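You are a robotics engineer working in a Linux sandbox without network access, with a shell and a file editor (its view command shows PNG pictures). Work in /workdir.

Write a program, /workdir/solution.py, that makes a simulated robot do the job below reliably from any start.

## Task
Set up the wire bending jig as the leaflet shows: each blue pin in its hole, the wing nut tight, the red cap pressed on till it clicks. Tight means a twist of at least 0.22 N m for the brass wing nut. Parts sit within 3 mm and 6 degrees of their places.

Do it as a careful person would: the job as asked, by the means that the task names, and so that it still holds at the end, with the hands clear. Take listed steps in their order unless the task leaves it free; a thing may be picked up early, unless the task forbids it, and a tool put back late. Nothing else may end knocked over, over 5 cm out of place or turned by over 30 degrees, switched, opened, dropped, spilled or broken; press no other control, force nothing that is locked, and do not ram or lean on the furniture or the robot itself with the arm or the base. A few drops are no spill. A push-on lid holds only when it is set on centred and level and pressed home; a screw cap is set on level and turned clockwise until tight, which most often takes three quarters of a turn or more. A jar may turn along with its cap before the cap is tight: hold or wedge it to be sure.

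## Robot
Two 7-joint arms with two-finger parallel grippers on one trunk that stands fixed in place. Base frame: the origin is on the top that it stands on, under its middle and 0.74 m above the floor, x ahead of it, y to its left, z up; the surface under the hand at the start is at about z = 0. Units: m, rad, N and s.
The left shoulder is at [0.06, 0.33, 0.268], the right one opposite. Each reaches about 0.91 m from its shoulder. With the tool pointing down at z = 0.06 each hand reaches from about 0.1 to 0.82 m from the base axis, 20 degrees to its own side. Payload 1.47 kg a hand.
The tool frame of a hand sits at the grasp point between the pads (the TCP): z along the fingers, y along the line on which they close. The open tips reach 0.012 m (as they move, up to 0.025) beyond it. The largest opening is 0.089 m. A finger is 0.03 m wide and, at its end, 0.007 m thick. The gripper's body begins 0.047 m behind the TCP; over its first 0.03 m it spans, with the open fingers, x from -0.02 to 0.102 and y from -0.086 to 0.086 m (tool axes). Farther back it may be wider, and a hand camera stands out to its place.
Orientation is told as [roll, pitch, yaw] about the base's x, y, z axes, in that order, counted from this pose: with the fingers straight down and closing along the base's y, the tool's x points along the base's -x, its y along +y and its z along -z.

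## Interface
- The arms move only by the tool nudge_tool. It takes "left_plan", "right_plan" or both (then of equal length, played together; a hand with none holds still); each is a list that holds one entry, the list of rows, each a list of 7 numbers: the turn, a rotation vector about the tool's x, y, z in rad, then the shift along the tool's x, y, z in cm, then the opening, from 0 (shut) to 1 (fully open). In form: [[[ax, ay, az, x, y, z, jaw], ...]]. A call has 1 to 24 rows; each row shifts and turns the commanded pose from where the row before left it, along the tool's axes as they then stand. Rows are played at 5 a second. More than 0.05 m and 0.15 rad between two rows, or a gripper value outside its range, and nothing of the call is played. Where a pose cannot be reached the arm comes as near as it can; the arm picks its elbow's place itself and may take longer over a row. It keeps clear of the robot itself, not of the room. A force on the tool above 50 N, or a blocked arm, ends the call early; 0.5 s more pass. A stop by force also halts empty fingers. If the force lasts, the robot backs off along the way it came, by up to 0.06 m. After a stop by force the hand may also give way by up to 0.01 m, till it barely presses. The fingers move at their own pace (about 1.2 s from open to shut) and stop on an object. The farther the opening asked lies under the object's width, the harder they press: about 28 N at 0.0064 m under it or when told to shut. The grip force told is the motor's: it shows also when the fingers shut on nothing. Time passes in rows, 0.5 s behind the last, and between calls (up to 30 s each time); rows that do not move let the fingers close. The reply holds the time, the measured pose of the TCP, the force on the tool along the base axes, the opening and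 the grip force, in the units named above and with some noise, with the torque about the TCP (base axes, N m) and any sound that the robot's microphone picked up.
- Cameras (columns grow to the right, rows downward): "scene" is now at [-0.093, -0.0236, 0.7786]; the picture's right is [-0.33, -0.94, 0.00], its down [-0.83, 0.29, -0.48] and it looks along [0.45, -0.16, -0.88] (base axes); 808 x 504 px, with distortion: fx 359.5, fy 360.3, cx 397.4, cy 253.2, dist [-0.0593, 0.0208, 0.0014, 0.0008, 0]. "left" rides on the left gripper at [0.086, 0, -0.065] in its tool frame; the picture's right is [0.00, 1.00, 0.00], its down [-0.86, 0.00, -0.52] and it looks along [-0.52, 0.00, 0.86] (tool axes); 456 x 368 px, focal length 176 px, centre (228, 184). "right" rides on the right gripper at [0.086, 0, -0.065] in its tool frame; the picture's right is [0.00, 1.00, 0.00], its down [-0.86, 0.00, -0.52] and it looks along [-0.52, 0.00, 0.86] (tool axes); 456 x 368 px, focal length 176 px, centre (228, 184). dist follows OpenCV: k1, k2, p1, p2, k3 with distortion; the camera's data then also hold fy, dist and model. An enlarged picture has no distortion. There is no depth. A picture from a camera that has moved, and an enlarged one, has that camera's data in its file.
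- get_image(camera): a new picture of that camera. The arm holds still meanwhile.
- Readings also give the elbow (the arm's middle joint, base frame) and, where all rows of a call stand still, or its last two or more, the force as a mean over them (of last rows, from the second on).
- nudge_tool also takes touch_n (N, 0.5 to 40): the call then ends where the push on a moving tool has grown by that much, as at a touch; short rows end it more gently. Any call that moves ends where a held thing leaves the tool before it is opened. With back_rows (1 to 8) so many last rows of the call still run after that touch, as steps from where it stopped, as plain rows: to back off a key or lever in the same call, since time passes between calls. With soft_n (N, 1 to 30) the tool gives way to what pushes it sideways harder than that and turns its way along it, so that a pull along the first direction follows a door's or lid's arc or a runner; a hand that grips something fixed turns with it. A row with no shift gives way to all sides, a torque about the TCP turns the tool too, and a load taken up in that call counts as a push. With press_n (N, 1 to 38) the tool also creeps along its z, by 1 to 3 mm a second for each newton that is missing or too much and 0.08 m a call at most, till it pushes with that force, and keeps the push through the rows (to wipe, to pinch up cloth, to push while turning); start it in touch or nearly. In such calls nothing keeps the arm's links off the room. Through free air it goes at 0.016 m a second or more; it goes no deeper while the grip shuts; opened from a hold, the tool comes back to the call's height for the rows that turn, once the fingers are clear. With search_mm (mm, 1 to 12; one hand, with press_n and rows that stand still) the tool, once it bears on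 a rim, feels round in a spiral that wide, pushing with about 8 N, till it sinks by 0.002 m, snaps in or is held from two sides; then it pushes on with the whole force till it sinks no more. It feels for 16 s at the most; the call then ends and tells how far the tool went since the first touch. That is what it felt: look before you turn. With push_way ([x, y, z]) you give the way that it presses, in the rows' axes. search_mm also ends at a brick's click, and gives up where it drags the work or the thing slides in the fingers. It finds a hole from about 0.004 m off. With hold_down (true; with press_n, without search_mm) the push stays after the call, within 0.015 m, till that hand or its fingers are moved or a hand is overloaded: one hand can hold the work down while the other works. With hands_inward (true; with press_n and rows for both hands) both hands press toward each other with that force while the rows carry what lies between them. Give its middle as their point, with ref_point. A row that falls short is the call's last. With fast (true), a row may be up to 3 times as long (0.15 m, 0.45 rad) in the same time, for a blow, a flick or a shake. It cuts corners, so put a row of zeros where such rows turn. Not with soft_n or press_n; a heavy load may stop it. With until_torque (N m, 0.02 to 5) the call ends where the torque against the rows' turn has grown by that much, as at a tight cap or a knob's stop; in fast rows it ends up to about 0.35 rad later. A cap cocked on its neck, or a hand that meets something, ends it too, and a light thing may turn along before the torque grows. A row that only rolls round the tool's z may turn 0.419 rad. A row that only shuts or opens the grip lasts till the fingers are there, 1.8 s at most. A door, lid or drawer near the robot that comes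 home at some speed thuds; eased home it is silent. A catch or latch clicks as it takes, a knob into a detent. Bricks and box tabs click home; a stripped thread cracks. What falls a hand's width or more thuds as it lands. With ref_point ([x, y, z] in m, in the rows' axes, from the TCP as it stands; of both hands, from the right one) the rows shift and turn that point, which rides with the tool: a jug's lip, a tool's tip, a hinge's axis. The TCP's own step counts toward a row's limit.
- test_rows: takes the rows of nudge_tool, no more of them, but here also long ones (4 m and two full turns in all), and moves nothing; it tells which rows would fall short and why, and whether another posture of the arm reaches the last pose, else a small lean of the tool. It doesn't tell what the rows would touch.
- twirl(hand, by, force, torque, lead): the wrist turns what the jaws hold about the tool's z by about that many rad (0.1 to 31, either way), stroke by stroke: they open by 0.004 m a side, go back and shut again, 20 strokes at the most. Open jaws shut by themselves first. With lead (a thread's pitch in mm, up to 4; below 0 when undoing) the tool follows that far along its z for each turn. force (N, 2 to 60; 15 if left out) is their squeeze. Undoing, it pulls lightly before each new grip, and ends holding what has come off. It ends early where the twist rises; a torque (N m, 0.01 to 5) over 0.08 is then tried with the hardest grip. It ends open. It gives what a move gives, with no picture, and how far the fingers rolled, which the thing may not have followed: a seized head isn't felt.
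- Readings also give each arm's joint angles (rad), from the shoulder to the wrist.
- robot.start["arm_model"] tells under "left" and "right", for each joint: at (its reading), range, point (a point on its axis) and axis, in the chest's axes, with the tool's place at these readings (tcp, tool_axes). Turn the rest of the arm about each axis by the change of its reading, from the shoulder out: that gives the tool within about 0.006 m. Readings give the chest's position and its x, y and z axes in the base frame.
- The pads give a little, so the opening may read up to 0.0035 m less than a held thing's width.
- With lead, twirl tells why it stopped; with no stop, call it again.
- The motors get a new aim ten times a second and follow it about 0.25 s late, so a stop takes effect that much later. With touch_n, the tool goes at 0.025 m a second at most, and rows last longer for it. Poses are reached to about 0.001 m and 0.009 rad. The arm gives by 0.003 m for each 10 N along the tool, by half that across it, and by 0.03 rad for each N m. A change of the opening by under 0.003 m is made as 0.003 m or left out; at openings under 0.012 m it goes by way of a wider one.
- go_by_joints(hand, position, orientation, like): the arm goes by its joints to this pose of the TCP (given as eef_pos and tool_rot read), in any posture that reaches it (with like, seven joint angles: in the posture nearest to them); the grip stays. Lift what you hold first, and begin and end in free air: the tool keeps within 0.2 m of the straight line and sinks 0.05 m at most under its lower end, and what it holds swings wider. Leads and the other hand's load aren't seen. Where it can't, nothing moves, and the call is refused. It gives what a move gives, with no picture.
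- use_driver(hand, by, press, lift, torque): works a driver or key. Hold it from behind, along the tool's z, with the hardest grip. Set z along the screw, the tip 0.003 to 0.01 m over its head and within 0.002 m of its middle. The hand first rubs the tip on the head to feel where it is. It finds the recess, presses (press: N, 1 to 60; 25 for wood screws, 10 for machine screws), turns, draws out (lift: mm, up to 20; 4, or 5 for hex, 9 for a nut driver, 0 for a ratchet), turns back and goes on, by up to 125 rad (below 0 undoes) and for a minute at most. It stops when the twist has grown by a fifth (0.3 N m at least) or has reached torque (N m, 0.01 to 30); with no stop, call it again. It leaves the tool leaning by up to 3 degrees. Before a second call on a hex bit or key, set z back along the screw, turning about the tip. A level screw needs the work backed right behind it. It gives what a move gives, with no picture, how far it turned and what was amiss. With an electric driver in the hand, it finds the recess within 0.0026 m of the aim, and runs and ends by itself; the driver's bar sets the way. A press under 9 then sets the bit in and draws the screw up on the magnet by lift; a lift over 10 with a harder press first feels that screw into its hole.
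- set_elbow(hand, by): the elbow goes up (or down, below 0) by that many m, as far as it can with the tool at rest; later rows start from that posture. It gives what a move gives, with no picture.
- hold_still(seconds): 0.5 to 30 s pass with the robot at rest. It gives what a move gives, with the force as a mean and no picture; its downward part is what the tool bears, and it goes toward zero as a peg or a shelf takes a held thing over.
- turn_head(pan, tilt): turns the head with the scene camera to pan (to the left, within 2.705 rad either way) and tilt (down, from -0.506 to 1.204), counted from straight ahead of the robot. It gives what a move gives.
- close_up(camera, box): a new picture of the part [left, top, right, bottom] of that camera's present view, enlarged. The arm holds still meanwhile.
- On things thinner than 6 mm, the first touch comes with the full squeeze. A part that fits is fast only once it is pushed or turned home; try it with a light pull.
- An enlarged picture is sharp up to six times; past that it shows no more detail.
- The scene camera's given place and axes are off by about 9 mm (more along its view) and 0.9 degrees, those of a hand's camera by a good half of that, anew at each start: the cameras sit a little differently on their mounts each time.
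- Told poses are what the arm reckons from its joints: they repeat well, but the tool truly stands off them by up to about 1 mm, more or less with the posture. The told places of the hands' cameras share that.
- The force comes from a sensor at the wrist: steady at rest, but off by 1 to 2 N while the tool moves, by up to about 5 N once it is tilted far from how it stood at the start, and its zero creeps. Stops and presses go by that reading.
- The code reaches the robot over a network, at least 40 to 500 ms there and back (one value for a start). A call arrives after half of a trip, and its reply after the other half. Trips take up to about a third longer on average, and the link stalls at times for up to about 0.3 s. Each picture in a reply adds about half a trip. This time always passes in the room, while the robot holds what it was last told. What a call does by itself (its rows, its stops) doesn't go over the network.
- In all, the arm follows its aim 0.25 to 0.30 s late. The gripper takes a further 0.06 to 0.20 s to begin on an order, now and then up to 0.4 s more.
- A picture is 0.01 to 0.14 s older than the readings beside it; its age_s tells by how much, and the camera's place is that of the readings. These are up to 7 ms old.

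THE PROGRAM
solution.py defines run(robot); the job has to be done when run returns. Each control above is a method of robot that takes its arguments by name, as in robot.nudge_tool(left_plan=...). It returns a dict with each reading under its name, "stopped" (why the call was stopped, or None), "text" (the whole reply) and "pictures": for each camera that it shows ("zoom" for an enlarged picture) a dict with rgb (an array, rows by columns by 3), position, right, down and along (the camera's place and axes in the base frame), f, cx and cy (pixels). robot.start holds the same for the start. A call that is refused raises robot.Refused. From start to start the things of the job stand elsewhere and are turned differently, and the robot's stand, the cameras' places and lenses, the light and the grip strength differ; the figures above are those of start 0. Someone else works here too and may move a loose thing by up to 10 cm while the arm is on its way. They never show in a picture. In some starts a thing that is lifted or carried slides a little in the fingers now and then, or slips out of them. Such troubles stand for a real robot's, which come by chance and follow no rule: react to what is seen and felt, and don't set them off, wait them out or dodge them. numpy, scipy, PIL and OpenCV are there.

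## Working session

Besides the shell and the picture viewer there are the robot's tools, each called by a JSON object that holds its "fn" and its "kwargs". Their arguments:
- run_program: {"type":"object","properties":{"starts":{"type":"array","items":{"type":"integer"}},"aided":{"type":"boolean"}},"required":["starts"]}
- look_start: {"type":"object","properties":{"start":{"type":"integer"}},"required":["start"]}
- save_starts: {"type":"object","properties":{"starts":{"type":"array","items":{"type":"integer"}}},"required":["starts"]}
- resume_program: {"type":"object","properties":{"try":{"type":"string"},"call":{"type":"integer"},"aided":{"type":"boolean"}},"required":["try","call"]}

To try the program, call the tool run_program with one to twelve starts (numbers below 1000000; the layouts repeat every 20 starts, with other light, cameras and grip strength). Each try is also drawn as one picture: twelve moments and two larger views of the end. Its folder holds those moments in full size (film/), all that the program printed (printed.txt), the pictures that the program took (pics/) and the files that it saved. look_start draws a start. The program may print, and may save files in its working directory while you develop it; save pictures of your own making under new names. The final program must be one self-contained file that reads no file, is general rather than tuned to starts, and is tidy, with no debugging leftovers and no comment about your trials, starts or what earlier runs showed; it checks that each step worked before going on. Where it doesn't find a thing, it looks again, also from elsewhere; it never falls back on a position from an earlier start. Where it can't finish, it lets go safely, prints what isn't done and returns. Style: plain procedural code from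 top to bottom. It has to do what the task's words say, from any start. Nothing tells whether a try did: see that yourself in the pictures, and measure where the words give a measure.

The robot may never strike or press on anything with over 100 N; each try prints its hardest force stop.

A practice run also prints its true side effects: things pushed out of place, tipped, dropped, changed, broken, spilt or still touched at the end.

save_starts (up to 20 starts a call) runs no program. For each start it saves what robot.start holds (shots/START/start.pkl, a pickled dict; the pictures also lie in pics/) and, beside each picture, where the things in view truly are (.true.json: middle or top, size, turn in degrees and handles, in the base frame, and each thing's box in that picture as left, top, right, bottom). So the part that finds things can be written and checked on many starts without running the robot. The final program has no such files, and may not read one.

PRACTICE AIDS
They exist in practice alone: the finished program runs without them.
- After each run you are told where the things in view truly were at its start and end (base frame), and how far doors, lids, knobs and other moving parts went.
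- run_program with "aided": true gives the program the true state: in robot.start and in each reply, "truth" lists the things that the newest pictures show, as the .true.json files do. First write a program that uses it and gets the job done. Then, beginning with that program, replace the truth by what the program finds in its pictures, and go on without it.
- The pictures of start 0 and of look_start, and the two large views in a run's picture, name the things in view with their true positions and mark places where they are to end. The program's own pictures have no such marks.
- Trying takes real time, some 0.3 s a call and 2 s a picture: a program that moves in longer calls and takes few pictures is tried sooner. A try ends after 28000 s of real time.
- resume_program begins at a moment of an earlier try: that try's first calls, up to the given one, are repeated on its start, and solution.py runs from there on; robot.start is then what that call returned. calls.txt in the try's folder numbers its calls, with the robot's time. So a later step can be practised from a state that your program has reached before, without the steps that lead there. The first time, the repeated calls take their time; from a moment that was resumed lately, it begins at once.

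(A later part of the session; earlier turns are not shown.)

View /workdir/pics/m0.png

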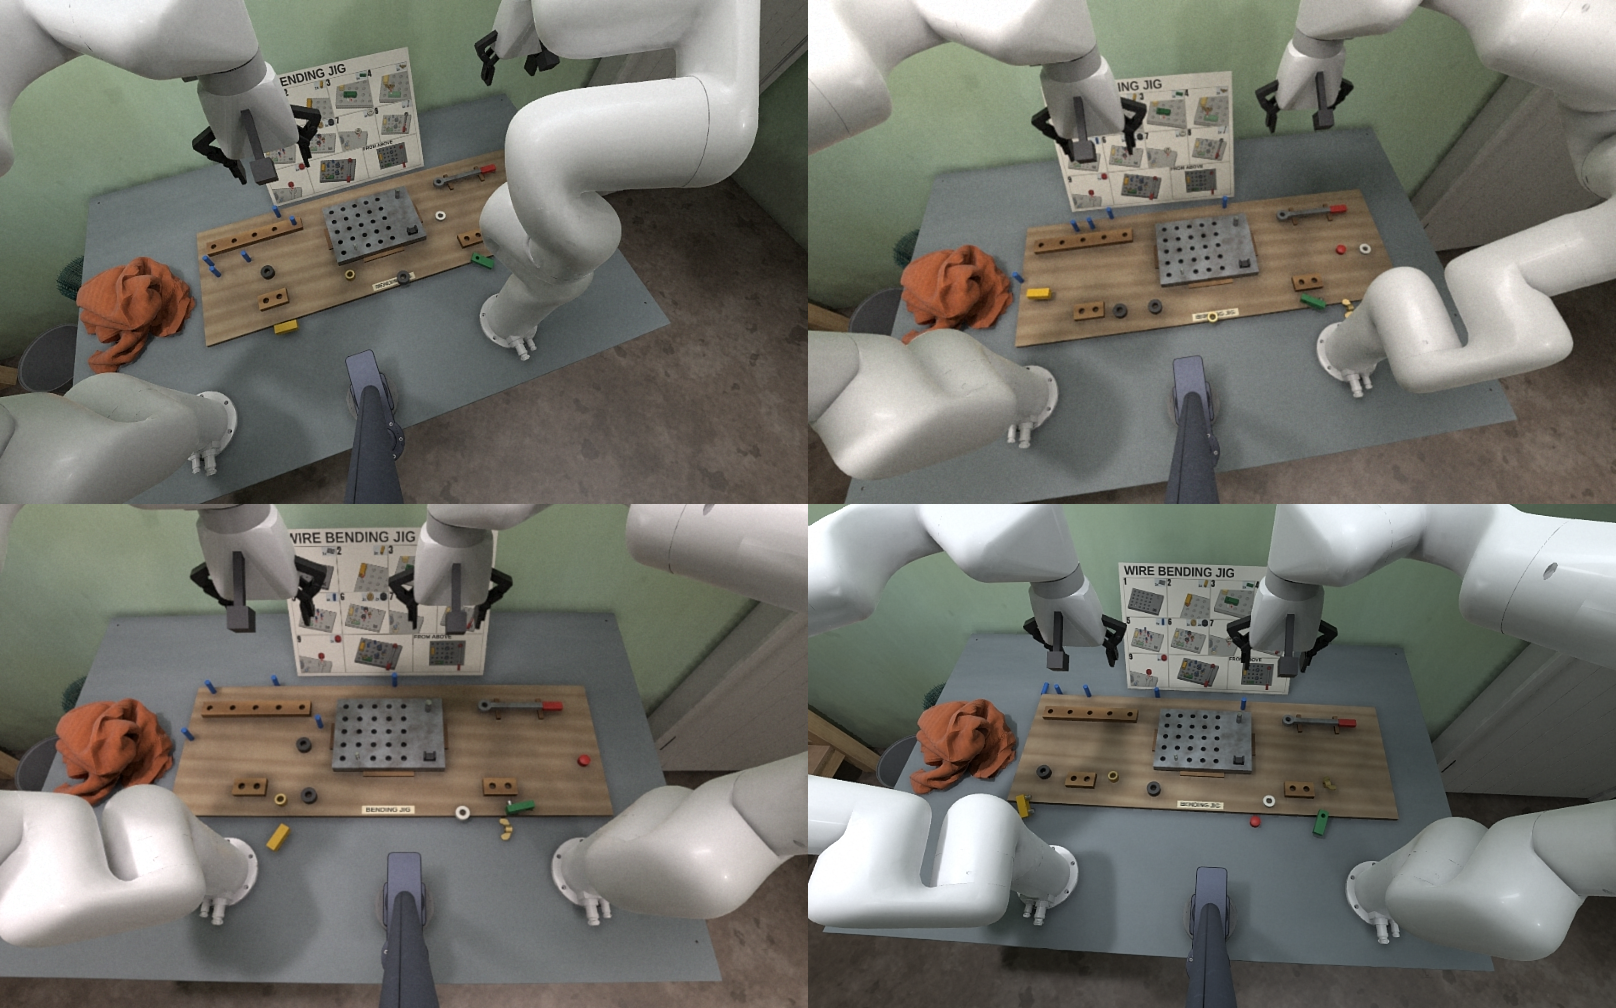

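```bash
cd /workdir; python3 -c "
import json,glob
for s in range(20):
    d={}
    for c in ['scene','left','right']:
        for t in json.load(open(f'shots/{s}/pics/000_{c}.true.json'))['things']:
            d[(t['name'],tuple(t.get('centre',[0])))]=t
    print('start',s)
    for k in sorted(d):
        t=d[k]
        if 'size' not in t: print('  ',t); continue
        print('  ',t['name'].split()[-1] if 'former' not in t['name'] else t['name'].split()[1],t['centre'],t['yaw'],t['tilt'],t['foot_top_z'],{a:b for a,b in t.items() if a not in ('name','centre','size','yaw','tilt','foot_top_z','box')} or '')
" > truth20.txt; sed -n '/start 7/,$p' truth20.txt
```

```text
start 7
   board [0.365, 0.03, 0.014] -90.0 0 [0.0, 0.028] 
   lever [0.45, -0.245, 0.028] 0.0 0 [0.022, 0.034] 
   pin [0.412, 0.291, 0.034] 50.0 0 [0.014, 0.054] 
   pin [0.42, 0.402, 0.034] 37.0 0 [0.014, 0.054] 
   pin [0.507, 0.059, 0.034] 135.0 0 [0.014, 0.054] 
   pin [0.526, 0.015, 0.02] 80.0 0 [0.0, 0.04] 
   pin [0.527, 0.393, 0.02] -59.0 0 [0.0, 0.04] 
   nut [0.249, -0.267, 0.022] 10.0 90 [0.014, 0.031] 
   plate [0.385, 0.03, 0.041] -90.0 0 [0.014, 0.067] 
   bar [0.205, -0.19, 0.014] -144.0 9 [-0.001, 0.029] 
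   black [0.313, 0.366, 0.022] 25.0 0 [0.014, 0.03] 
   black [0.329, 0.277, 0.022] -22.0 0 [0.014, 0.03] 
   cap [0.352, -0.204, 0.022] -119.0 0 [0.014, 0.03] 
   brass [0.178, 0.15, 0.008] -156.0 180 [0.0, 0.016] 
   collar [0.236, -0.131, 0.019] -23.0 0 [0.014, 0.024] 
   block [0.24, 0.349, 0.03] 43.0 3 [0.014, 0.046] 
start 8
   board [0.365, 0.03, 0.014] -90.0 0 [0.0, 0.028] 
   lever [0.45, -0.245, 0.028] 0.0 0 [0.022, 0.034] 
   pin [0.5, 0.407, 0.034] 93.0 0 [0.014, 0.054] 
   pin [0.511, 0.307, 0.034] -84.0 0 [0.014, 0.054] 
   pin [0.522, 0.04, 0.02] -171.0 0 [0.0, 0.04] 
   pin [0.535, 0.164, 0.013] 58.0 64 [-0.003, 0.03] 
   pin [0.535, 0.335, 0.006] 90.0 90 [-0.001, 0.013] 
   nut [0.183, -0.204, 0.008] -43.0 90 [0.0, 0.017] 
   plate [0.385, 0.03, 0.041] -90.0 0 [0.014, 0.067] 
   bar [0.183, -0.285, 0.008] 30.0 15 [-0.01, 0.026] 
   black [0.221, 0.075, 0.022] 157.0 0 [0.014, 0.03] 
   black [0.245, 0.177, 0.022] 139.0 0 [0.014, 0.03] 
   cap [0.316, -0.253, 0.022] -172.0 0 [0.014, 0.03] 
   brass [0.369, 0.401, 0.022] 58.0 0 [0.014, 0.03] 
   collar [0.352, -0.212, 0.019] 20.0 0 [0.014, 0.024] 
   block [0.191, 0.367, 0.009] -19.0 90 [0.0, 0.018] 
start 9
   leaflet [0.643, -0.007, 0.133] -91.0 0 [0.0, 0.265] 
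   lever [0.45, -0.245, 0.028] 0.0 0 [0.022, 0.034] 
   pin [0.4, 0.351, 0.034] 28.0 0 [0.014, 0.054] 
   pin [0.486, 0.179, 0.034] 85.0 0 [0.014, 0.054] 
   pin [0.486, 0.356, 0.034] -169.0 0 [0.014, 0.054] 
   pin [0.507, 0.244, 0.034] -115.0 0 [0.014, 0.054] 
   pin [0.537, 0.37, 0.006] 90.0 90 [-0.001, 0.013] 
   nut [0.193, -0.199, 0.008] -110.0 90 [0.0, 0.017] 
   plate [0.385, 0.03, 0.041] -90.0 0 [0.014, 0.067] 
   bar [0.211, -0.278, 0.016] -22.0 36 [-0.008, 0.041] 
   black [0.187, 0.117, 0.008] -173.0 0 [0.0, 0.016] 
   black [0.276, 0.224, 0.022] 59.0 0 [0.014, 0.03] 
   cap [0.307, -0.189, 0.022] -48.0 0 [0.014, 0.03] 
   brass [0.309, 0.429, 0.022] 178.0 0 [0.014, 0.03] 
   collar [0.325, -0.114, 0.019] 117.0 0 [0.014, 0.024] 
   block [0.173, 0.189, 0.015] -103.0 0 [0.0, 0.03] 
start 10
   lever [0.45, -0.245, 0.028] 0.0 0 [0.022, 0.034] 
   pin [0.376, 0.363, 0.034] 27.0 0 [0.014, 0.054] 
   pin [0.468, 0.482, 0.006] -177.0 90 [-0.001, 0.013] 
   pin [0.493, 0.271, 0.034] -16.0 0 [0.014, 0.054] 
   pin [0.494, 0.176, 0.034] -40.0 0 [0.014, 0.054] 
   pin [0.495, 0.223, 0.034] 38.0 0 [0.014, 0.054] 
   nut [0.287, -0.261, 0.022] -80.0 90 [0.014, 0.031] 
   plate [0.385, 0.03, 0.041] -90.0 0 [0.014, 0.067] 
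   bar [0.174, -0.223, 0.008] -92.0 15 [-0.01, 0.026] 
   black [0.256, 0.373, 0.022] -40.0 0 [0.014, 0.03] 
   black [0.317, 0.389, 0.022] -75.0 0 [0.014, 0.03] 
   {'name': 'orange work t-shirt', 'centre': [0.354, 0.608, 0.04], 'corners': [[0.227, 0.689, 0.007], [0.301, 0.494, 0.006], [0.441, 0.546, 0.071], [0.426, 0.717, 0.007]], 'top_z': 0.129, 'own_corners': [[0.357, 0.726, 0.007], [0.365, 0.59, 0.001], [0.247, 0.707, 0.005], [0.42, 0.687, 0.001]], 'lies_open': 0.13, 'neck': [0.334, 0.479, 0.01]}
   cap [0.317, -0.11, 0.022] -46.0 0 [0.014, 0.03] 
   brass [0.194, 0.156, 0.008] -21.0 0 [0.0, 0.016] 
   collar [0.271, -0.09, 0.019] 124.0 0 [0.014, 0.024] 
   block [0.352, 0.2, 0.029] -80.0 0 [0.014, 0.044] 
start 11
   board [0.365, -0.07, 0.014] -90.0 0 [0.0, 0.028] 
   lever [0.45, -0.345, 0.028] 0.0 0 [0.022, 0.034] 
   pin [0.376, 0.067, 0.034] 99.0 0 [0.014, 0.054] 
   pin [0.409, 0.151, 0.034] 150.0 0 [0.014, 0.054] 
   pin [0.49, 0.314, 0.034] 40.0 0 [0.014, 0.054] 
   pin [0.493, -0.145, 0.034] -56.0 0 [0.014, 0.054] 
   pin [0.497, 0.233, 0.034] 61.0 0 [0.014, 0.054] 
   nut [0.177, -0.327, 0.008] -68.0 90 [0.0, 0.017] 
   plate [0.385, -0.07, 0.041] -90.0 0 [0.014, 0.067] 
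   bar [0.237, -0.274, 0.022] 75.0 15 [0.004, 0.04] 
   black [0.24, -0.071, 0.022] -126.0 0 [0.014, 0.03] 
   black [0.357, 0.22, 0.022] -91.0 0 [0.014, 0.03] 
   cap [0.314, -0.253, 0.022] -60.0 0 [0.014, 0.03] 
   brass [0.256, 0.298, 0.022] -141.0 0 [0.014, 0.03] 
   collar [0.348, -0.379, 0.019] 105.0 0 [0.014, 0.024] 
   block [0.183, 0.241, 0.015] 89.0 0 [0.0, 0.03] 
start 12
   board [0.365, 0.03, 0.014] -90.0 0 [0.0, 0.028] 
   lever [0.45, -0.245, 0.028] 0.0 0 [0.022, 0.034] 
   pin [0.375, 0.391, 0.034] -139.0 0 [0.014, 0.054] 
   pin [0.462, 0.159, 0.034] 99.0 0 [0.014, 0.054] 
   pin [0.476, 0.313, 0.034] 31.0 0 [0.014, 0.054] 
   pin [0.495, 0.201, 0.034] 178.0 0 [0.014, 0.054] 
   pin [0.511, 0.305, 0.034] -4.0 0 [0.014, 0.054] 
   nut [0.202, -0.176, 0.01] 159.0 81 [-0.008, 0.027] 
   plate [0.385, 0.03, 0.041] -90.0 0 [0.014, 0.067] 
   bar [0.245, -0.311, 0.022] 125.0 15 [0.004, 0.04] 
   black [0.281, 0.381, 0.022] 116.0 0 [0.014, 0.03] 
   black [0.331, 0.188, 0.022] -140.0 0 [0.014, 0.03] 
   cap [0.234, -0.114, 0.022] -45.0 0 [0.014, 0.03] 
   brass [0.202, 0.088, 0.008] -78.0 0 [0.0, 0.016] 
   collar [0.322, -0.155, 0.019] 95.0 0 [0.014, 0.024] 
   block [0.309, 0.247, 0.029] 25.0 0 [0.014, 0.044] 
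start 13
   board [0.365, 0.03, 0.014] -90.0 0 [0.0, 0.028] 
   lever [0.45, -0.245, 0.028] 0.0 0 [0.022, 0.034] 
   pin [0.386, 0.354, 0.034] 116.0 0 [0.014, 0.054] 
   pin [0.415, 0.183, 0.034] -161.0 0 [0.014, 0.054] 
   pin [0.44, 0.438, 0.034] -103.0 0 [0.014, 0.054] 
   pin [0.497, 0.307, 0.034] -18.0 0 [0.014, 0.054] 
   pin [0.535, 0.004, 0.013] -26.0 65 [-0.002, 0.028] 
   nut [0.174, -0.308, 0.008] -103.0 90 [0.0, 0.017] 
   plate [0.385, 0.03, 0.041] -90.0 0 [0.014, 0.067] 
   bar [0.227, -0.246, 0.022] -68.0 15 [0.004, 0.04] 
   black [0.266, 0.093, 0.022] -114.0 0 [0.014, 0.03] 
   black [0.352, 0.219, 0.022] 147.0 0 [0.014, 0.03] 
   cap [0.226, -0.099, 0.022] -97.0 0 [0.014, 0.03] 
   brass [0.182, 0.239, 0.008] -17.0 180 [0.0, 0.016] 
   collar [0.37, -0.219, 0.019] 81.0 0 [0.014, 0.024] 
   block [0.354, 0.392, 0.029] 77.0 0 [0.014, 0.044] 
start 14
   leaflet [0.584, 0.08, 0.133] -89.0 0 [0.0, 0.265] 
   lever [0.4, -0.195, 0.028] 0.0 0 [0.022, 0.034] 
   pin [0.29, 0.535, 0.014] -46.0 62 [-0.003, 0.031] 
   pin [0.343, 0.276, 0.034] 84.0 0 [0.014, 0.054] 
   pin [0.369, 0.377, 0.034] -80.0 0 [0.014, 0.054] 
   pin [0.399, -0.054, 0.034] 88.0 0 [0.014, 0.054] 
   pin [0.455, 0.241, 0.034] -84.0 0 [0.014, 0.054] 
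   nut [0.157, -0.22, 0.01] 67.0 76 [-0.008, 0.029] 
   plate [0.335, 0.08, 0.041] -90.0 0 [0.014, 0.067] 
   bar [0.12, -0.129, 0.008] 16.0 15 [-0.01, 0.026] 
   black [0.152, 0.378, 0.015] -75.0 35 [-0.003, 0.032] 
   black [0.224, 0.213, 0.022] -170.0 0 [0.014, 0.03] 
   cap [0.242, -0.083, 0.022] -88.0 0 [0.014, 0.03] 
   brass [0.208, 0.081, 0.022] 180.0 0 [0.014, 0.03] 
   collar [0.329, -0.215, 0.019] 104.0 0 [0.014, 0.024] 
   block [0.274, 0.344, 0.029] 79.0 0 [0.014, 0.044] 
start 15
   board [0.365, -0.12, 0.014] -90.0 0 [0.0, 0.028] 
   lever [0.45, -0.395, 0.028] 0.0 0 [0.022, 0.034] 
   pin [0.437, 0.03, 0.034] -105.0 0 [0.014, 0.054] 
   pin [0.456, 0.303, 0.034] -60.0 0 [0.014, 0.054] 
   pin [0.482, 0.208, 0.034] -100.0 0 [0.014, 0.054] 
   pin [0.514, 0.107, 0.034] -78.0 0 [0.014, 0.054] 
   pin [0.537, 0.252, 0.006] 87.0 90 [-0.002, 0.014] 
   nut [0.198, -0.424, 0.008] -150.0 90 [-0.006, 0.022] 
   plate [0.385, -0.12, 0.041] -90.0 0 [0.014, 0.067] 
   bar [0.157, -0.345, 0.008] -80.0 15 [-0.01, 0.026] 
   black [0.339, 0.036, 0.022] -123.0 0 [0.014, 0.03] 
   black [0.357, 0.218, 0.022] -96.0 0 [0.014, 0.03] 
   cap [0.261, -0.524, 0.022] 28.0 0 [0.014, 0.03] 
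   brass [0.222, -0.141, 0.022] 115.0 0 [0.014, 0.03] 
   collar [0.363, -0.483, 0.019] 19.0 0 [0.014, 0.024] 
   block [0.268, 0.1, 0.03] -48.0 5 [0.013, 0.046] 
start 16
   leaflet [0.645, 0.048, 0.133] -88.0 0 [0.0, 0.265] 
   lever [0.45, -0.295, 0.028] 0.0 0 [0.022, 0.034] 
   pin [0.39, 0.154, 0.034] 14.0 0 [0.014, 0.054] 
   pin [0.401, 0.187, 0.034] -112.0 0 [0.014, 0.054] 
   pin [0.409, 0.111, 0.034] 138.0 0 [0.014, 0.054] 
   pin [0.489, 0.264, 0.034] -21.0 0 [0.014, 0.054] 
   pin [0.491, 0.378, 0.034] -43.0 0 [0.014, 0.054] 
   nut [0.172, -0.282, 0.008] 64.0 90 [0.0, 0.017] 
   plate [0.385, -0.02, 0.041] -90.0 0 [0.014, 0.067] 
   bar [0.276, -0.333, 0.022] -50.0 15 [0.004, 0.04] 
   black [0.222, 0.074, 0.022] 78.0 0 [0.014, 0.03] 
   black [0.235, 0.148, 0.022] -90.0 0 [0.014, 0.03] 
   cap [0.351, -0.285, 0.022] 83.0 0 [0.014, 0.03] 
   brass [0.325, 0.147, 0.022] 170.0 0 [0.014, 0.03] 
   collar [0.393, -0.398, 0.019] -152.0 0 [0.014, 0.024] 
   block [0.307, 0.35, 0.029] -151.0 0 [0.014, 0.044] 
start 17
   leaflet [0.645, 0.03, 0.133] -90.0 0 [0.0, 0.265] 
   lever [0.45, -0.245, 0.028] 0.0 0 [0.022, 0.034] 
   pin [0.375, 0.193, 0.034] -137.0 0 [0.014, 0.054] 
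   pin [0.384, 0.303, 0.034] -135.0 0 [0.014, 0.054] 
   pin [0.41, 0.405, 0.034] 26.0 0 [0.014, 0.054] 
   pin [0.422, 0.216, 0.034] 112.0 0 [0.014, 0.054] 
   pin [0.535, 0.118, 0.013] -74.0 65 [-0.003, 0.029] 
   nut [0.294, -0.252, 0.022] 93.0 90 [0.014, 0.031] 
   plate [0.385, 0.03, 0.041] -90.0 0 [0.014, 0.067] 
   bar [0.188, -0.275, 0.009] -20.0 15 [-0.01, 0.027] 
   black [0.205, 0.361, 0.016] 57.0 45 [-0.005, 0.036] 
   black [0.256, 0.13, 0.022] 1.0 0 [0.014, 0.03] 
   cap [0.173, -0.059, 0.008] 30.0 180 [0.0, 0.016] 
   brass [0.19, 0.266, 0.008] -129.0 0 [0.0, 0.016] 
   collar [0.19, -0.144, 0.005] 151.0 0 [0.0, 0.01] 
   block [0.299, 0.238, 0.029] 126.0 0 [0.014, 0.044] 
start 18
   board [0.365, 0.03, 0.014] -90.0 0 [0.0, 0.028] 
   lever [0.45, -0.245, 0.028] 0.0 0 [0.022, 0.034] 
   pin [0.355, 0.456, 0.034] 53.0 0 [0.014, 0.054] 
   pin [0.418, 0.32, 0.034] 149.0 0 [0.014, 0.054] 
   pin [0.494, 0.434, 0.034] 127.0 0 [0.014, 0.054] 
   pin [0.496, 0.175, 0.034] 70.0 0 [0.014, 0.054] 
   pin [0.541, 0.263, 0.02] 116.0 0 [0.0, 0.04] 
   nut [0.2, -0.175, 0.01] -9.0 90 [-0.006, 0.026] 
   plate [0.385, 0.03, 0.041] -90.0 0 [0.014, 0.067] 
   bar [0.161, -0.279, 0.008] 20.0 15 [-0.01, 0.026] 
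   black [0.2, 0.05, 0.014] -118.0 31 [-0.003, 0.032] 
   black [0.244, 0.399, 0.022] 71.0 0 [0.014, 0.03] 
   cap [0.409, -0.194, 0.022] -76.0 0 [0.014, 0.03] 
   brass [0.253, 0.159, 0.022] 73.0 0 [0.014, 0.03] 
   collar [0.218, -0.343, 0.019] 120.0 0 [0.014, 0.024] 
   block [0.328, 0.345, 0.029] -96.0 0 [0.014, 0.044] 
start 19
   board [0.365, 0.03, 0.014] -90.0 0 [0.0, 0.028] 
   lever [0.45, -0.245, 0.028] 0.0 0 [0.022, 0.034] 
   pin [0.376, 0.162, 0.034] 97.0 0 [0.014, 0.054] 
   pin [0.399, 0.279, 0.034] -105.0 0 [0.014, 0.054] 
   pin [0.436, 0.445, 0.034] -35.0 0 [0.014, 0.054] 
   pin [0.479, 0.211, 0.034] -90.0 0 [0.014, 0.054] 
   pin [0.526, 0.262, 0.02] -19.0 0 [0.0, 0.04] 
   nut [0.197, -0.279, 0.008] -47.0 125 [-0.005, 0.02] 
   plate [0.385, 0.03, 0.041] -90.0 0 [0.014, 0.067] 
   bar [0.294, -0.271, 0.022] 138.0 15 [0.004, 0.04] 
   black [0.203, 0.239, 0.015] -171.0 37 [-0.001, 0.031] 
   black [0.315, 0.289, 0.022] -135.0 0 [0.014, 0.03] 
   cap [0.337, -0.152, 0.022] 1.0 0 [0.014, 0.03] 
   brass [0.196, 0.299, 0.008] -178.0 0 [0.0, 0.016] 
   collar [0.36, -0.348, 0.019] 131.0 0 [0.014, 0.024] 
   block [0.22, 0.05, 0.029] -171.0 0 [0.014, 0.044] 
```

```bash
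cd /workdir; cat > solution.py <<'E'
import numpy as np
def run(robot):
    print(robot.start.keys())
    r=robot.close_up(camera='scene',box=[290,40,510,210])
    print(r['text'], r['pictures'].keys())
    print({k:(v if k!='rgb' else v.shape) for k,v in r['pictures']['zoom'].items()})
    r=robot.go_by_joints(hand='right',position=[0.35,-0.35,0.3],orientation=[0,0,0])
    print(r['text'], r.get('pictures',{}).keys())
    r=robot.go_by_joints(hand='left',position=[0.35,0.35,0.3],orientation=[0,0,0])
    r=robot.close_up(camera='scene',box=[290,40,510,210])
    r=robot.go_by_joints(hand='left',position=[0.42,0.03,0.22],orientation=[0,-0.6,0])
    print(r['text'])
    r=robot.get_image(camera='left')
    print(r['text'])
    r=robot.close_up(camera='left',box=[50,20,400,300])
    print({k:(v if k!='rgb' else v.shape) for k,v in r['pictures']['zoom'].items()})
E
```

```text
(no output)
```

{"fn": "run_program", "kwargs": {"starts": [3], "aided": true}}

```text
start 3: the program ran to its end; ended at 7 s after 7 calls; force stops 0; side effects: none; picture: runs/002_start3/film.png
truly, at the start (base frame, m): blue forming pin middle [0.522, 0.415, 0.02], turned -70.0 degrees; blue forming pin middle [0.536, 0.461, 0.006], turned 89.0 degrees; blue forming pin middle [0.512, 0.333, 0.034], turned 107.0 degrees; blue forming pin middle [0.49, -0.062, 0.034], turned 103.0 degrees; blue forming pin middle [0.523, 0.157, 0.02], turned 47.0 degrees; large black former middle [0.256, 0.134, 0.022], turned 129.0 degrees; large black former middle [0.285, 0.389, 0.022], turned 50.0 degrees; small brass former middle [0.281, 0.228, 0.022], turned 162.0 degrees; yellow stop block middle [0.204, 0.409, 0.019], turned -180.0 degrees; green clamp bar middle [0.198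, -0.227, 0.014], turned 161.0 degrees; white pivot collar middle [0.24, -0.118, 0.019], turned 105.0 degrees; bending lever middle [0.45, -0.245, 0.028], turned 0.0 degrees; brass wing nut middle [0.289, -0.252, 0.022], turned 17.0 degrees; red pivot cap middle [0.197, -0.089, 0.008], turned -85.0 degrees; drilled jig plate middle [0.385, 0.03, 0.041], turned -90.0 degrees; bending jig work board middle [0.365, 0.03, 0.014], turned -90.0 degrees
truly, at the end (base frame, m): blue forming pin middle [0.522, 0.415, 0.02], turned -70.0 degrees; blue forming pin middle [0.536, 0.461, 0.006], turned 89.0 degrees; blue forming pin middle [0.512, 0.333, 0.034], turned 107.0 degrees; blue forming pin middle [0.49, -0.062, 0.034], turned 103.0 degrees; blue forming pin middle [0.523, 0.157, 0.02], turned 47.0 degrees; large black former middle [0.256, 0.134, 0.022], turned 129.0 degrees; large black former middle [0.285, 0.389, 0.022], turned 50.0 degrees; small brass former middle [0.281, 0.228, 0.022], turned 162.0 degrees; yellow stop block middle [0.204, 0.409, 0.019], turned -180.0 degrees; green clamp bar middle [0.198, -0.227, 0.014], turned 161.0 degrees; white pivot collar middle [0.24, -0.118, 0.019], turned 105.0 degrees; bending lever middle [0.45, -0.245, 0.028], turned 0.0 degrees; brass wing nut middle [0.289, -0.252, 0.022], turned 17.0 degrees; red pivot cap middle [0.197, -0.089, 0.008], turned -85.0 degrees; drilled jig plate middle [0.385, 0.03, 0.041], turned -90.0 degrees; bending jig work board middle [0.365, 0.03, 0.014], turned -90.0 degrees
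f_pos', 'left_tool_rot', 'left_contact_force', 'left_wrist_torque', 'left_opening', 'left_gripper_force', 'left_joint angles', 'left_elbow', 'right_eef_pos', 'right_tool_rot', 'right_contact_force', 'right_wrist_torque', 'right_opening', 'right_gripper_force', 'right_joint angles', 'right_elbow', 'chest position', 'chest axes', 'head pan, tilt', 'truth', 'pictures', 'arm_model'])
2.90 times; it has an f, cx and cy of its own dict_keys(['zoom'])
{'position': array([-0.0878,  0.0045,  0.7798]), 'right': array([ 0.0617, -0.9981,  0.    ]), 'down': array([-0.869 , -0.0537, -0.4919]), 'along': array([ 0.4909,  0.0303, -0.8707]), 'f': 1085.6, 'cx': 396.6, 'cy': 631.4, 'age_s': 0.112, 'rgb': (507, 808, 3)}
t: 2.3
left_eef_pos: [0.3937, 0.2435, 0.2807]
left_tool_rot: [0.004, -0.003, 0.002]
left_contact_force: [0.2, -0.3, 0.1]
left_wrist_torque: [0.05, 0.04, 0.0]
left_opening: 0.0888
left_gripper_force: 0.1
left_joint angles: [1.395, -0.784, -0.841, 2.288, -0.562, 1.461, -2.347]
left_elbow: [0.0671, 0.5162, 0.5]
right_eef_pos: [0.3502, -0.3494, 0.3002]
right_tool_rot: [0.002, 0.0, 0.002]
right_contact_force: [0.3, 0.6, 0.2]
right_wrist_torque: [-0.08, 0.04, 0.0]
right_opening: 0.0888
right_gripper_force: 0.0
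right_joint angles: [0.74, -0.812, -0.559, 2.384, -0.394, 1.492, -2.779]
right_elbow: [-0.056, -0.4729, 0.502]
chest position: [-0.0001, 0.0001, 0.2679]
chest axes: [[1.0, 0.0, 0.0], [0.0, 1.0, 0.0], [0.0, 0.0, 1.0]]
head pan, tilt: [0.061, 1.056] dict_keys([])
t: 6.9
left_eef_pos: [0.4209, 0.0306, 0.2202]
left_tool_rot: [-0.002, -0.602, 0.002]
left_contact_force: [-0.2, 0.0, -0.2]
left_wrist_torque: [-0.01, -0.05, -0.01]
left_opening: 0.0888
left_gripper_force: 0.1
left_joint angles: [1.283, -0.23, -0.442, 2.428, -0.904, 0.696, -1.658]
left_elbow: [0.0763, 0.356, 0.5641]
right_eef_pos: [0.3501, -0.3491, 0.3]
right_tool_rot: [0.002, 0.0, 0.002]
right_contact_force: [0.2, 0.0, 0.0]
right_wrist_torque: [0.0, 0.03, 0.0]
right_opening: 0.0888
right_gripper_force: 0.0
right_joint angles: [0.74, -0.812, -0.559, 2.384, -0.394, 1.492, -2.777]
right_elbow: [-0.055, -0.473, 0.5019]
chest position: [-0.0001, 0.0001, 0.2679]
chest axes: [[1.0, 0.0, 0.0], [0.0, 1.0, 0.0], [0.0, 0.0, 1.0]]
head pan, tilt: [0.061, 1.056]
taken
{'position': array([0.3138, 0.031 , 0.224 ]), 'right': array([-0.0037,  1.    , -0.0024]), 'down': array([0.4133, 0.0037, 0.9105]), 'along': array([ 0.9105,  0.0023, -0.4133]), 'f': 229.6, 'cx': 231.9, 'cy': 215.3, 'age_s': 0.116, 'rgb': (368, 456, 3)}
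```

```bash
cd /workdir; ls -R runs/002_start3; cat runs/002_start3/calls.txt; head -c 600 runs/002_start3/printed.txt
```

```text
runs/002_start3:
calls.txt
film
film.png
pics
printed.txt
solution.py

runs/002_start3/film:
00_0s.png
01_0s.png
02_0s.png
03_7s.png
04_7s.png
05_7s.png
06_7s.png
07_7s.png
08_7s.png
09_7s.png
10_7s.png
11_7s.png

runs/002_start3/pics:
000_left.json
000_left.png
000_right.json
000_right.png
000_scene.json
000_scene.png
001_zoom.json
001_zoom.png
004_zoom.json
004_zoom.png
007_left.json
007_left.png
008_zoom.json
008_zoom.png
1 0.1 s close_up
2 2.3 s go_by_joints
3 4.1 s go_by_joints
4 4.2 s close_up
5 6.9 s go_by_joints
6 7.0 s get_image
7 7.1 s close_up
dict_keys(['stopped', 'text', 't', 'left_eef_pos', 'left_tool_rot', 'left_contact_force', 'left_wrist_torque', 'left_opening', 'left_gripper_force', 'left_joint angles', 'left_elbow', 'right_eef_pos', 'right_tool_rot', 'right_contact_force', 'right_wrist_torque', 'right_opening', 'right_gripper_force', 'right_joint angles', 'right_elbow', 'chest position', 'chest axes', 'head pan, tilt', 'truth', 'pictures', 'arm_model'])
2.90 times; it has an f, cx and cy of its own dict_keys(['zoom'])
{'position': array([-0.0878,  0.0045,  0.7798]), 'right': array([ 0.0617, -0.9981,  0.    ]), 'down': array(
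```

View /workdir/runs/002_start3/film.png

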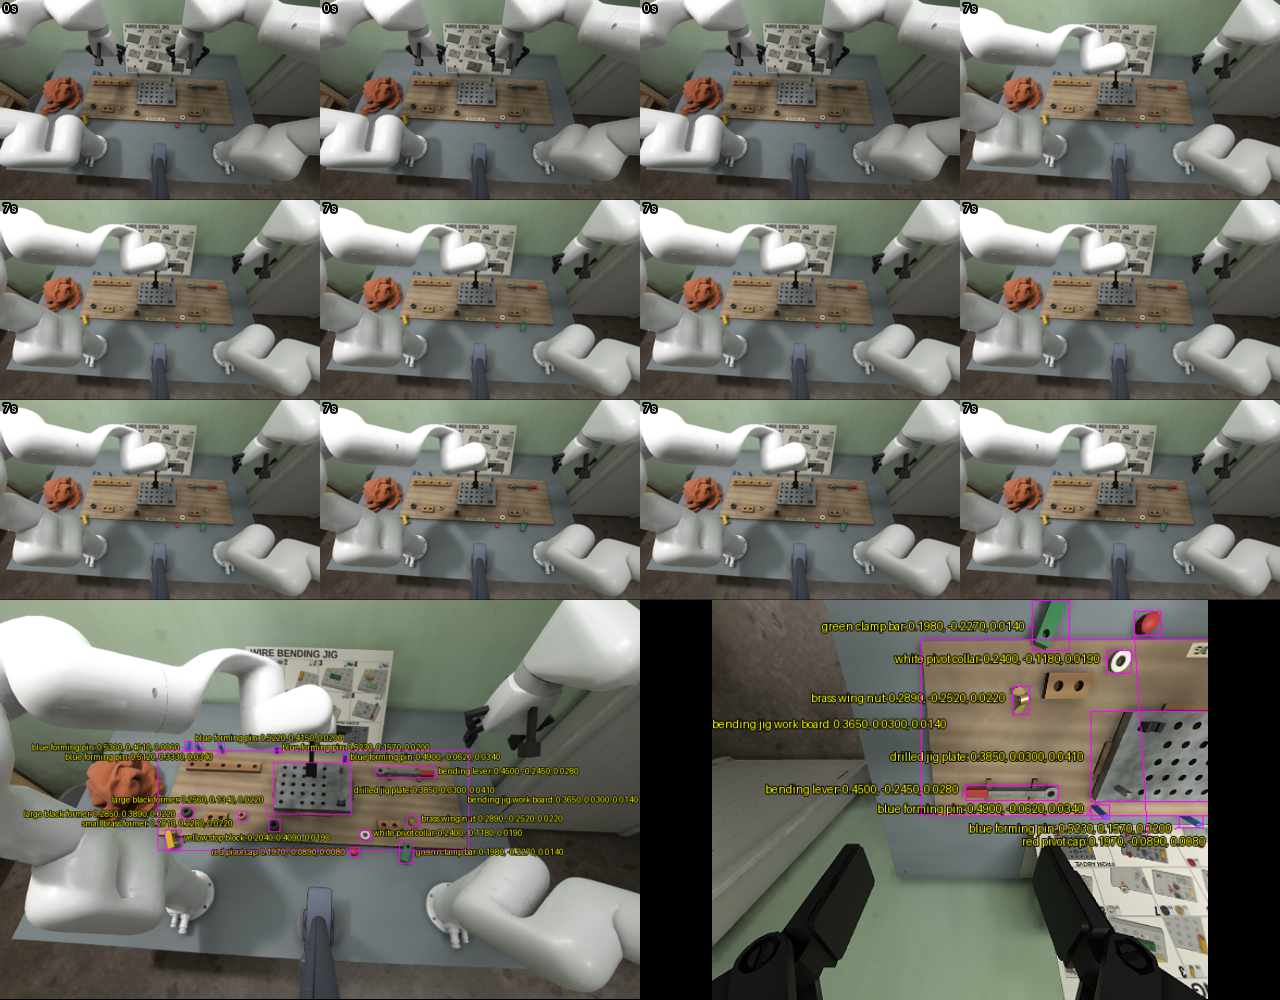

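View /workdir/runs/002_start3/pics/004_zoom.png

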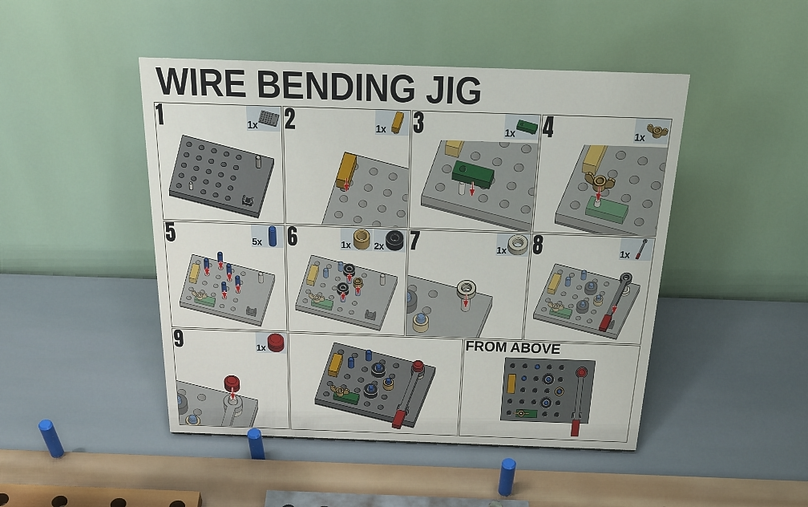

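View /workdir/runs/002_start3/pics/007_left.png

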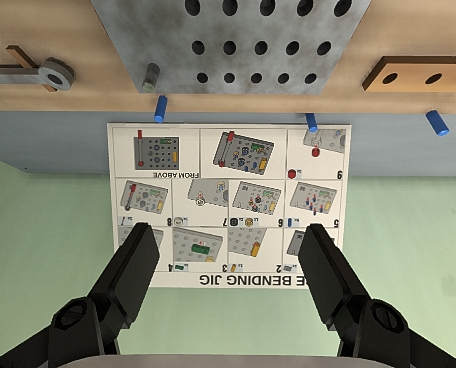

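```bash
cd /workdir; cat > solution.py <<'E'
import numpy as np
def run(robot):
    r=robot.go_by_joints(hand='right',position=[0.35,-0.35,0.3],orientation=[0,0,0])
    r=robot.go_by_joints(hand='left',position=[0.35,0.35,0.3],orientation=[0,0,0])
    r=robot.go_by_joints(hand='left',position=[0.50,0.03,0.20],orientation=[0,-0.6,0])
    r=robot.get_image(camera='left')
    for j in range(3):
        for i in range(4):
            x=70+i*80; y=70+j*70
            r=robot.close_up(camera='left',box=[x,y,x+95,y+77])
E
```

```text
(no output)
```

{"fn": "run_program", "kwargs": {"starts": [3]}}

```text
start 3: the program ran to its end; ended at 8 s after 16 calls; force stops 0; side effects: none; picture: runs/003_start3/film.png
truly, at the start (base frame, m): blue forming pin middle [0.522, 0.415, 0.02], turned -70.0 degrees; blue forming pin middle [0.536, 0.461, 0.006], turned 89.0 degrees; blue forming pin middle [0.512, 0.333, 0.034], turned 107.0 degrees; blue forming pin middle [0.49, -0.062, 0.034], turned 103.0 degrees; blue forming pin middle [0.523, 0.157, 0.02], turned 47.0 degrees; large black former middle [0.256, 0.134, 0.022], turned 129.0 degrees; large black former middle [0.285, 0.389, 0.022], turned 50.0 degrees; small brass former middle [0.281, 0.228, 0.022], turned 162.0 degrees; yellow stop block middle [0.204, 0.409, 0.019], turned -180.0 degrees; green clamp bar middle [0.198, -0.227, 0.014], turned 161.0 degrees; white pivot collar middle [0.24, -0.118, 0.019], turned 105.0 degrees; bending lever middle [0.45, -0.245, 0.028], turned 0.0 degrees; brass wing nut middle [0.289, -0.252, 0.022], turned 17.0 degrees; red pivot cap middle [0.197, -0.089, 0.008], turned -85.0 degrees; drilled jig plate middle [0.385, 0.03, 0.041], turned -90.0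 degrees; bending jig work board middle [0.365, 0.03, 0.014], turned -90.0 degrees
truly, at the end (base frame, m): blue forming pin middle [0.522, 0.415, 0.02], turned -70.0 degrees; blue forming pin middle [0.536, 0.461, 0.006], turned 89.0 degrees; blue forming pin middle [0.512, 0.333, 0.034], turned 107.0 degrees; blue forming pin middle [0.49, -0.062, 0.034], turned 103.0 degrees; blue forming pin middle [0.523, 0.157, 0.02], turned 47.0 degrees; large black former middle [0.256, 0.134, 0.022], turned 129.0 degrees; large black former middle [0.285, 0.389, 0.022], turned 50.0 degrees; small brass former middle [0.281, 0.228, 0.022], turned 162.0 degrees; yellow stop block middle [0.204, 0.409, 0.019], turned -180.0 degrees; green clamp bar middle [0.198, -0.227, 0.014], turned 161.0 degrees; white pivot collar middle [0.24, -0.118, 0.019], turned 105.0 degrees; bending lever middle [0.45, -0.245, 0.028], turned 0.0 degrees; brass wing nut middle [0.289, -0.252, 0.022], turned 17.0 degrees; red pivot cap middle [0.197, -0.089, 0.008], turned -85.0 degrees; bending jig leaflet middle [0.645, 0.03, 0.133], turned -90.0 degrees; drilled jig plate middle [0.385, 0.03, 0.041], turned -90.0 degrees
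```

```bash
cd /workdir; ls runs/003_start3/pics; python3 -c "
from PIL import Image
import glob
fs=sorted(glob.glob('runs/003_start3/pics/*zoom.png'))
W=Image.new('RGB',(456*4,368*3))
for k,f in enumerate(fs):
    W.paste(Image.open(f),((k%4)*456,(k//4)*368))
W.rotate(180).save('pics/leaf3.png')
"
```

```text
000_left.json
000_left.png
000_right.json
000_right.png
000_scene.json
000_scene.png
005_left.json
005_left.png
006_zoom.json
006_zoom.png
007_zoom.json
007_zoom.png
008_zoom.json
008_zoom.png
009_zoom.json
009_zoom.png
010_zoom.json
010_zoom.png
011_zoom.json
011_zoom.png
012_zoom.json
012_zoom.png
013_zoom.json
013_zoom.png
014_zoom.json
014_zoom.png
015_zoom.json
015_zoom.png
016_zoom.json
016_zoom.png
017_zoom.json
017_zoom.png
```

View /workdir/pics/leaf3.png

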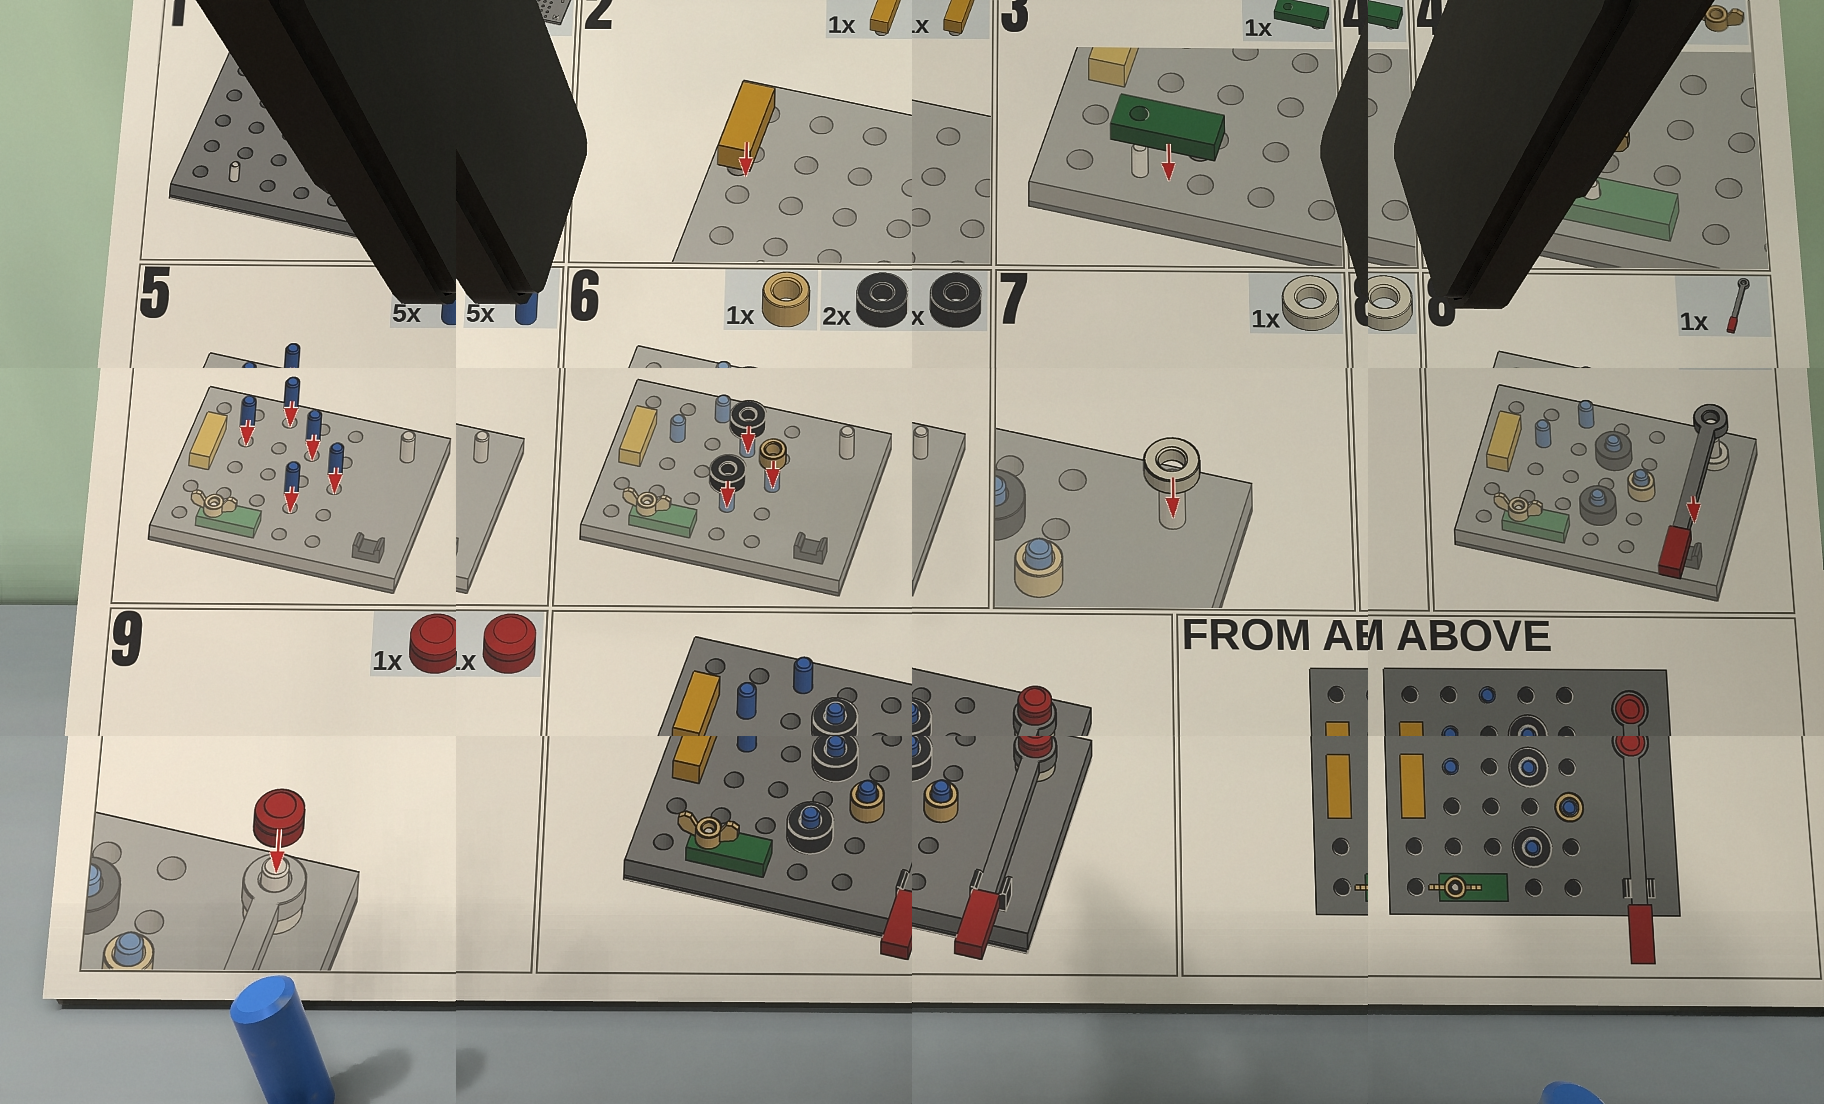

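```bash
cd /workdir; cat > solution.py <<'E'
import numpy as np, os, time, pickle
def proj(c,P):
    d=np.array(P)-c['position']
    z=d@c['along']
    return np.array([c['cx']+c['f']*(d@c['right'])/z, c['cy']+c['f']*(d@c['down'])/z])
def run(robot):
    print(os.getcwd(), os.listdir('.'), os.cpu_count(), os.path.exists('/workdir/shots'))
    for h,s in (('left',1),('right',-1)):
        try:
            r=robot.go_by_joints(hand=h,position=[0.15,s*0.70,0.33],orientation=[0,0,s*1.3])
            print(r[h+'_joint angles'], r[h+'_elbow'])
        except robot.Refused as e: print(e)
    t=time.time()
    r=robot.nudge_tool(left_plan=[[[0,0,0,0,0,-1,1]]])
    print(time.time()-t, r['text'], r['pictures'].keys())
    r=robot.turn_head(pan=0,tilt=1.0)
    print(r['pictures'].keys())
    r=robot.get_image(camera='scene')
    c=r['pictures']['scene']
    lev=[t for t in r['truth'] if t['name']=='bending jig leaflet'] or [{'centre':[0.63,0,0.133]}]
    u,v=proj(c,lev[0]['centre'])
    robot.close_up(camera='scene',box=[int(u-130),int(v-75),int(u+130),int(v+87)])
    robot.close_up(camera='scene',box=[int(u-30),int(v-10),int(u+105),int(v+74)])
E
```

```text
(no output)
```

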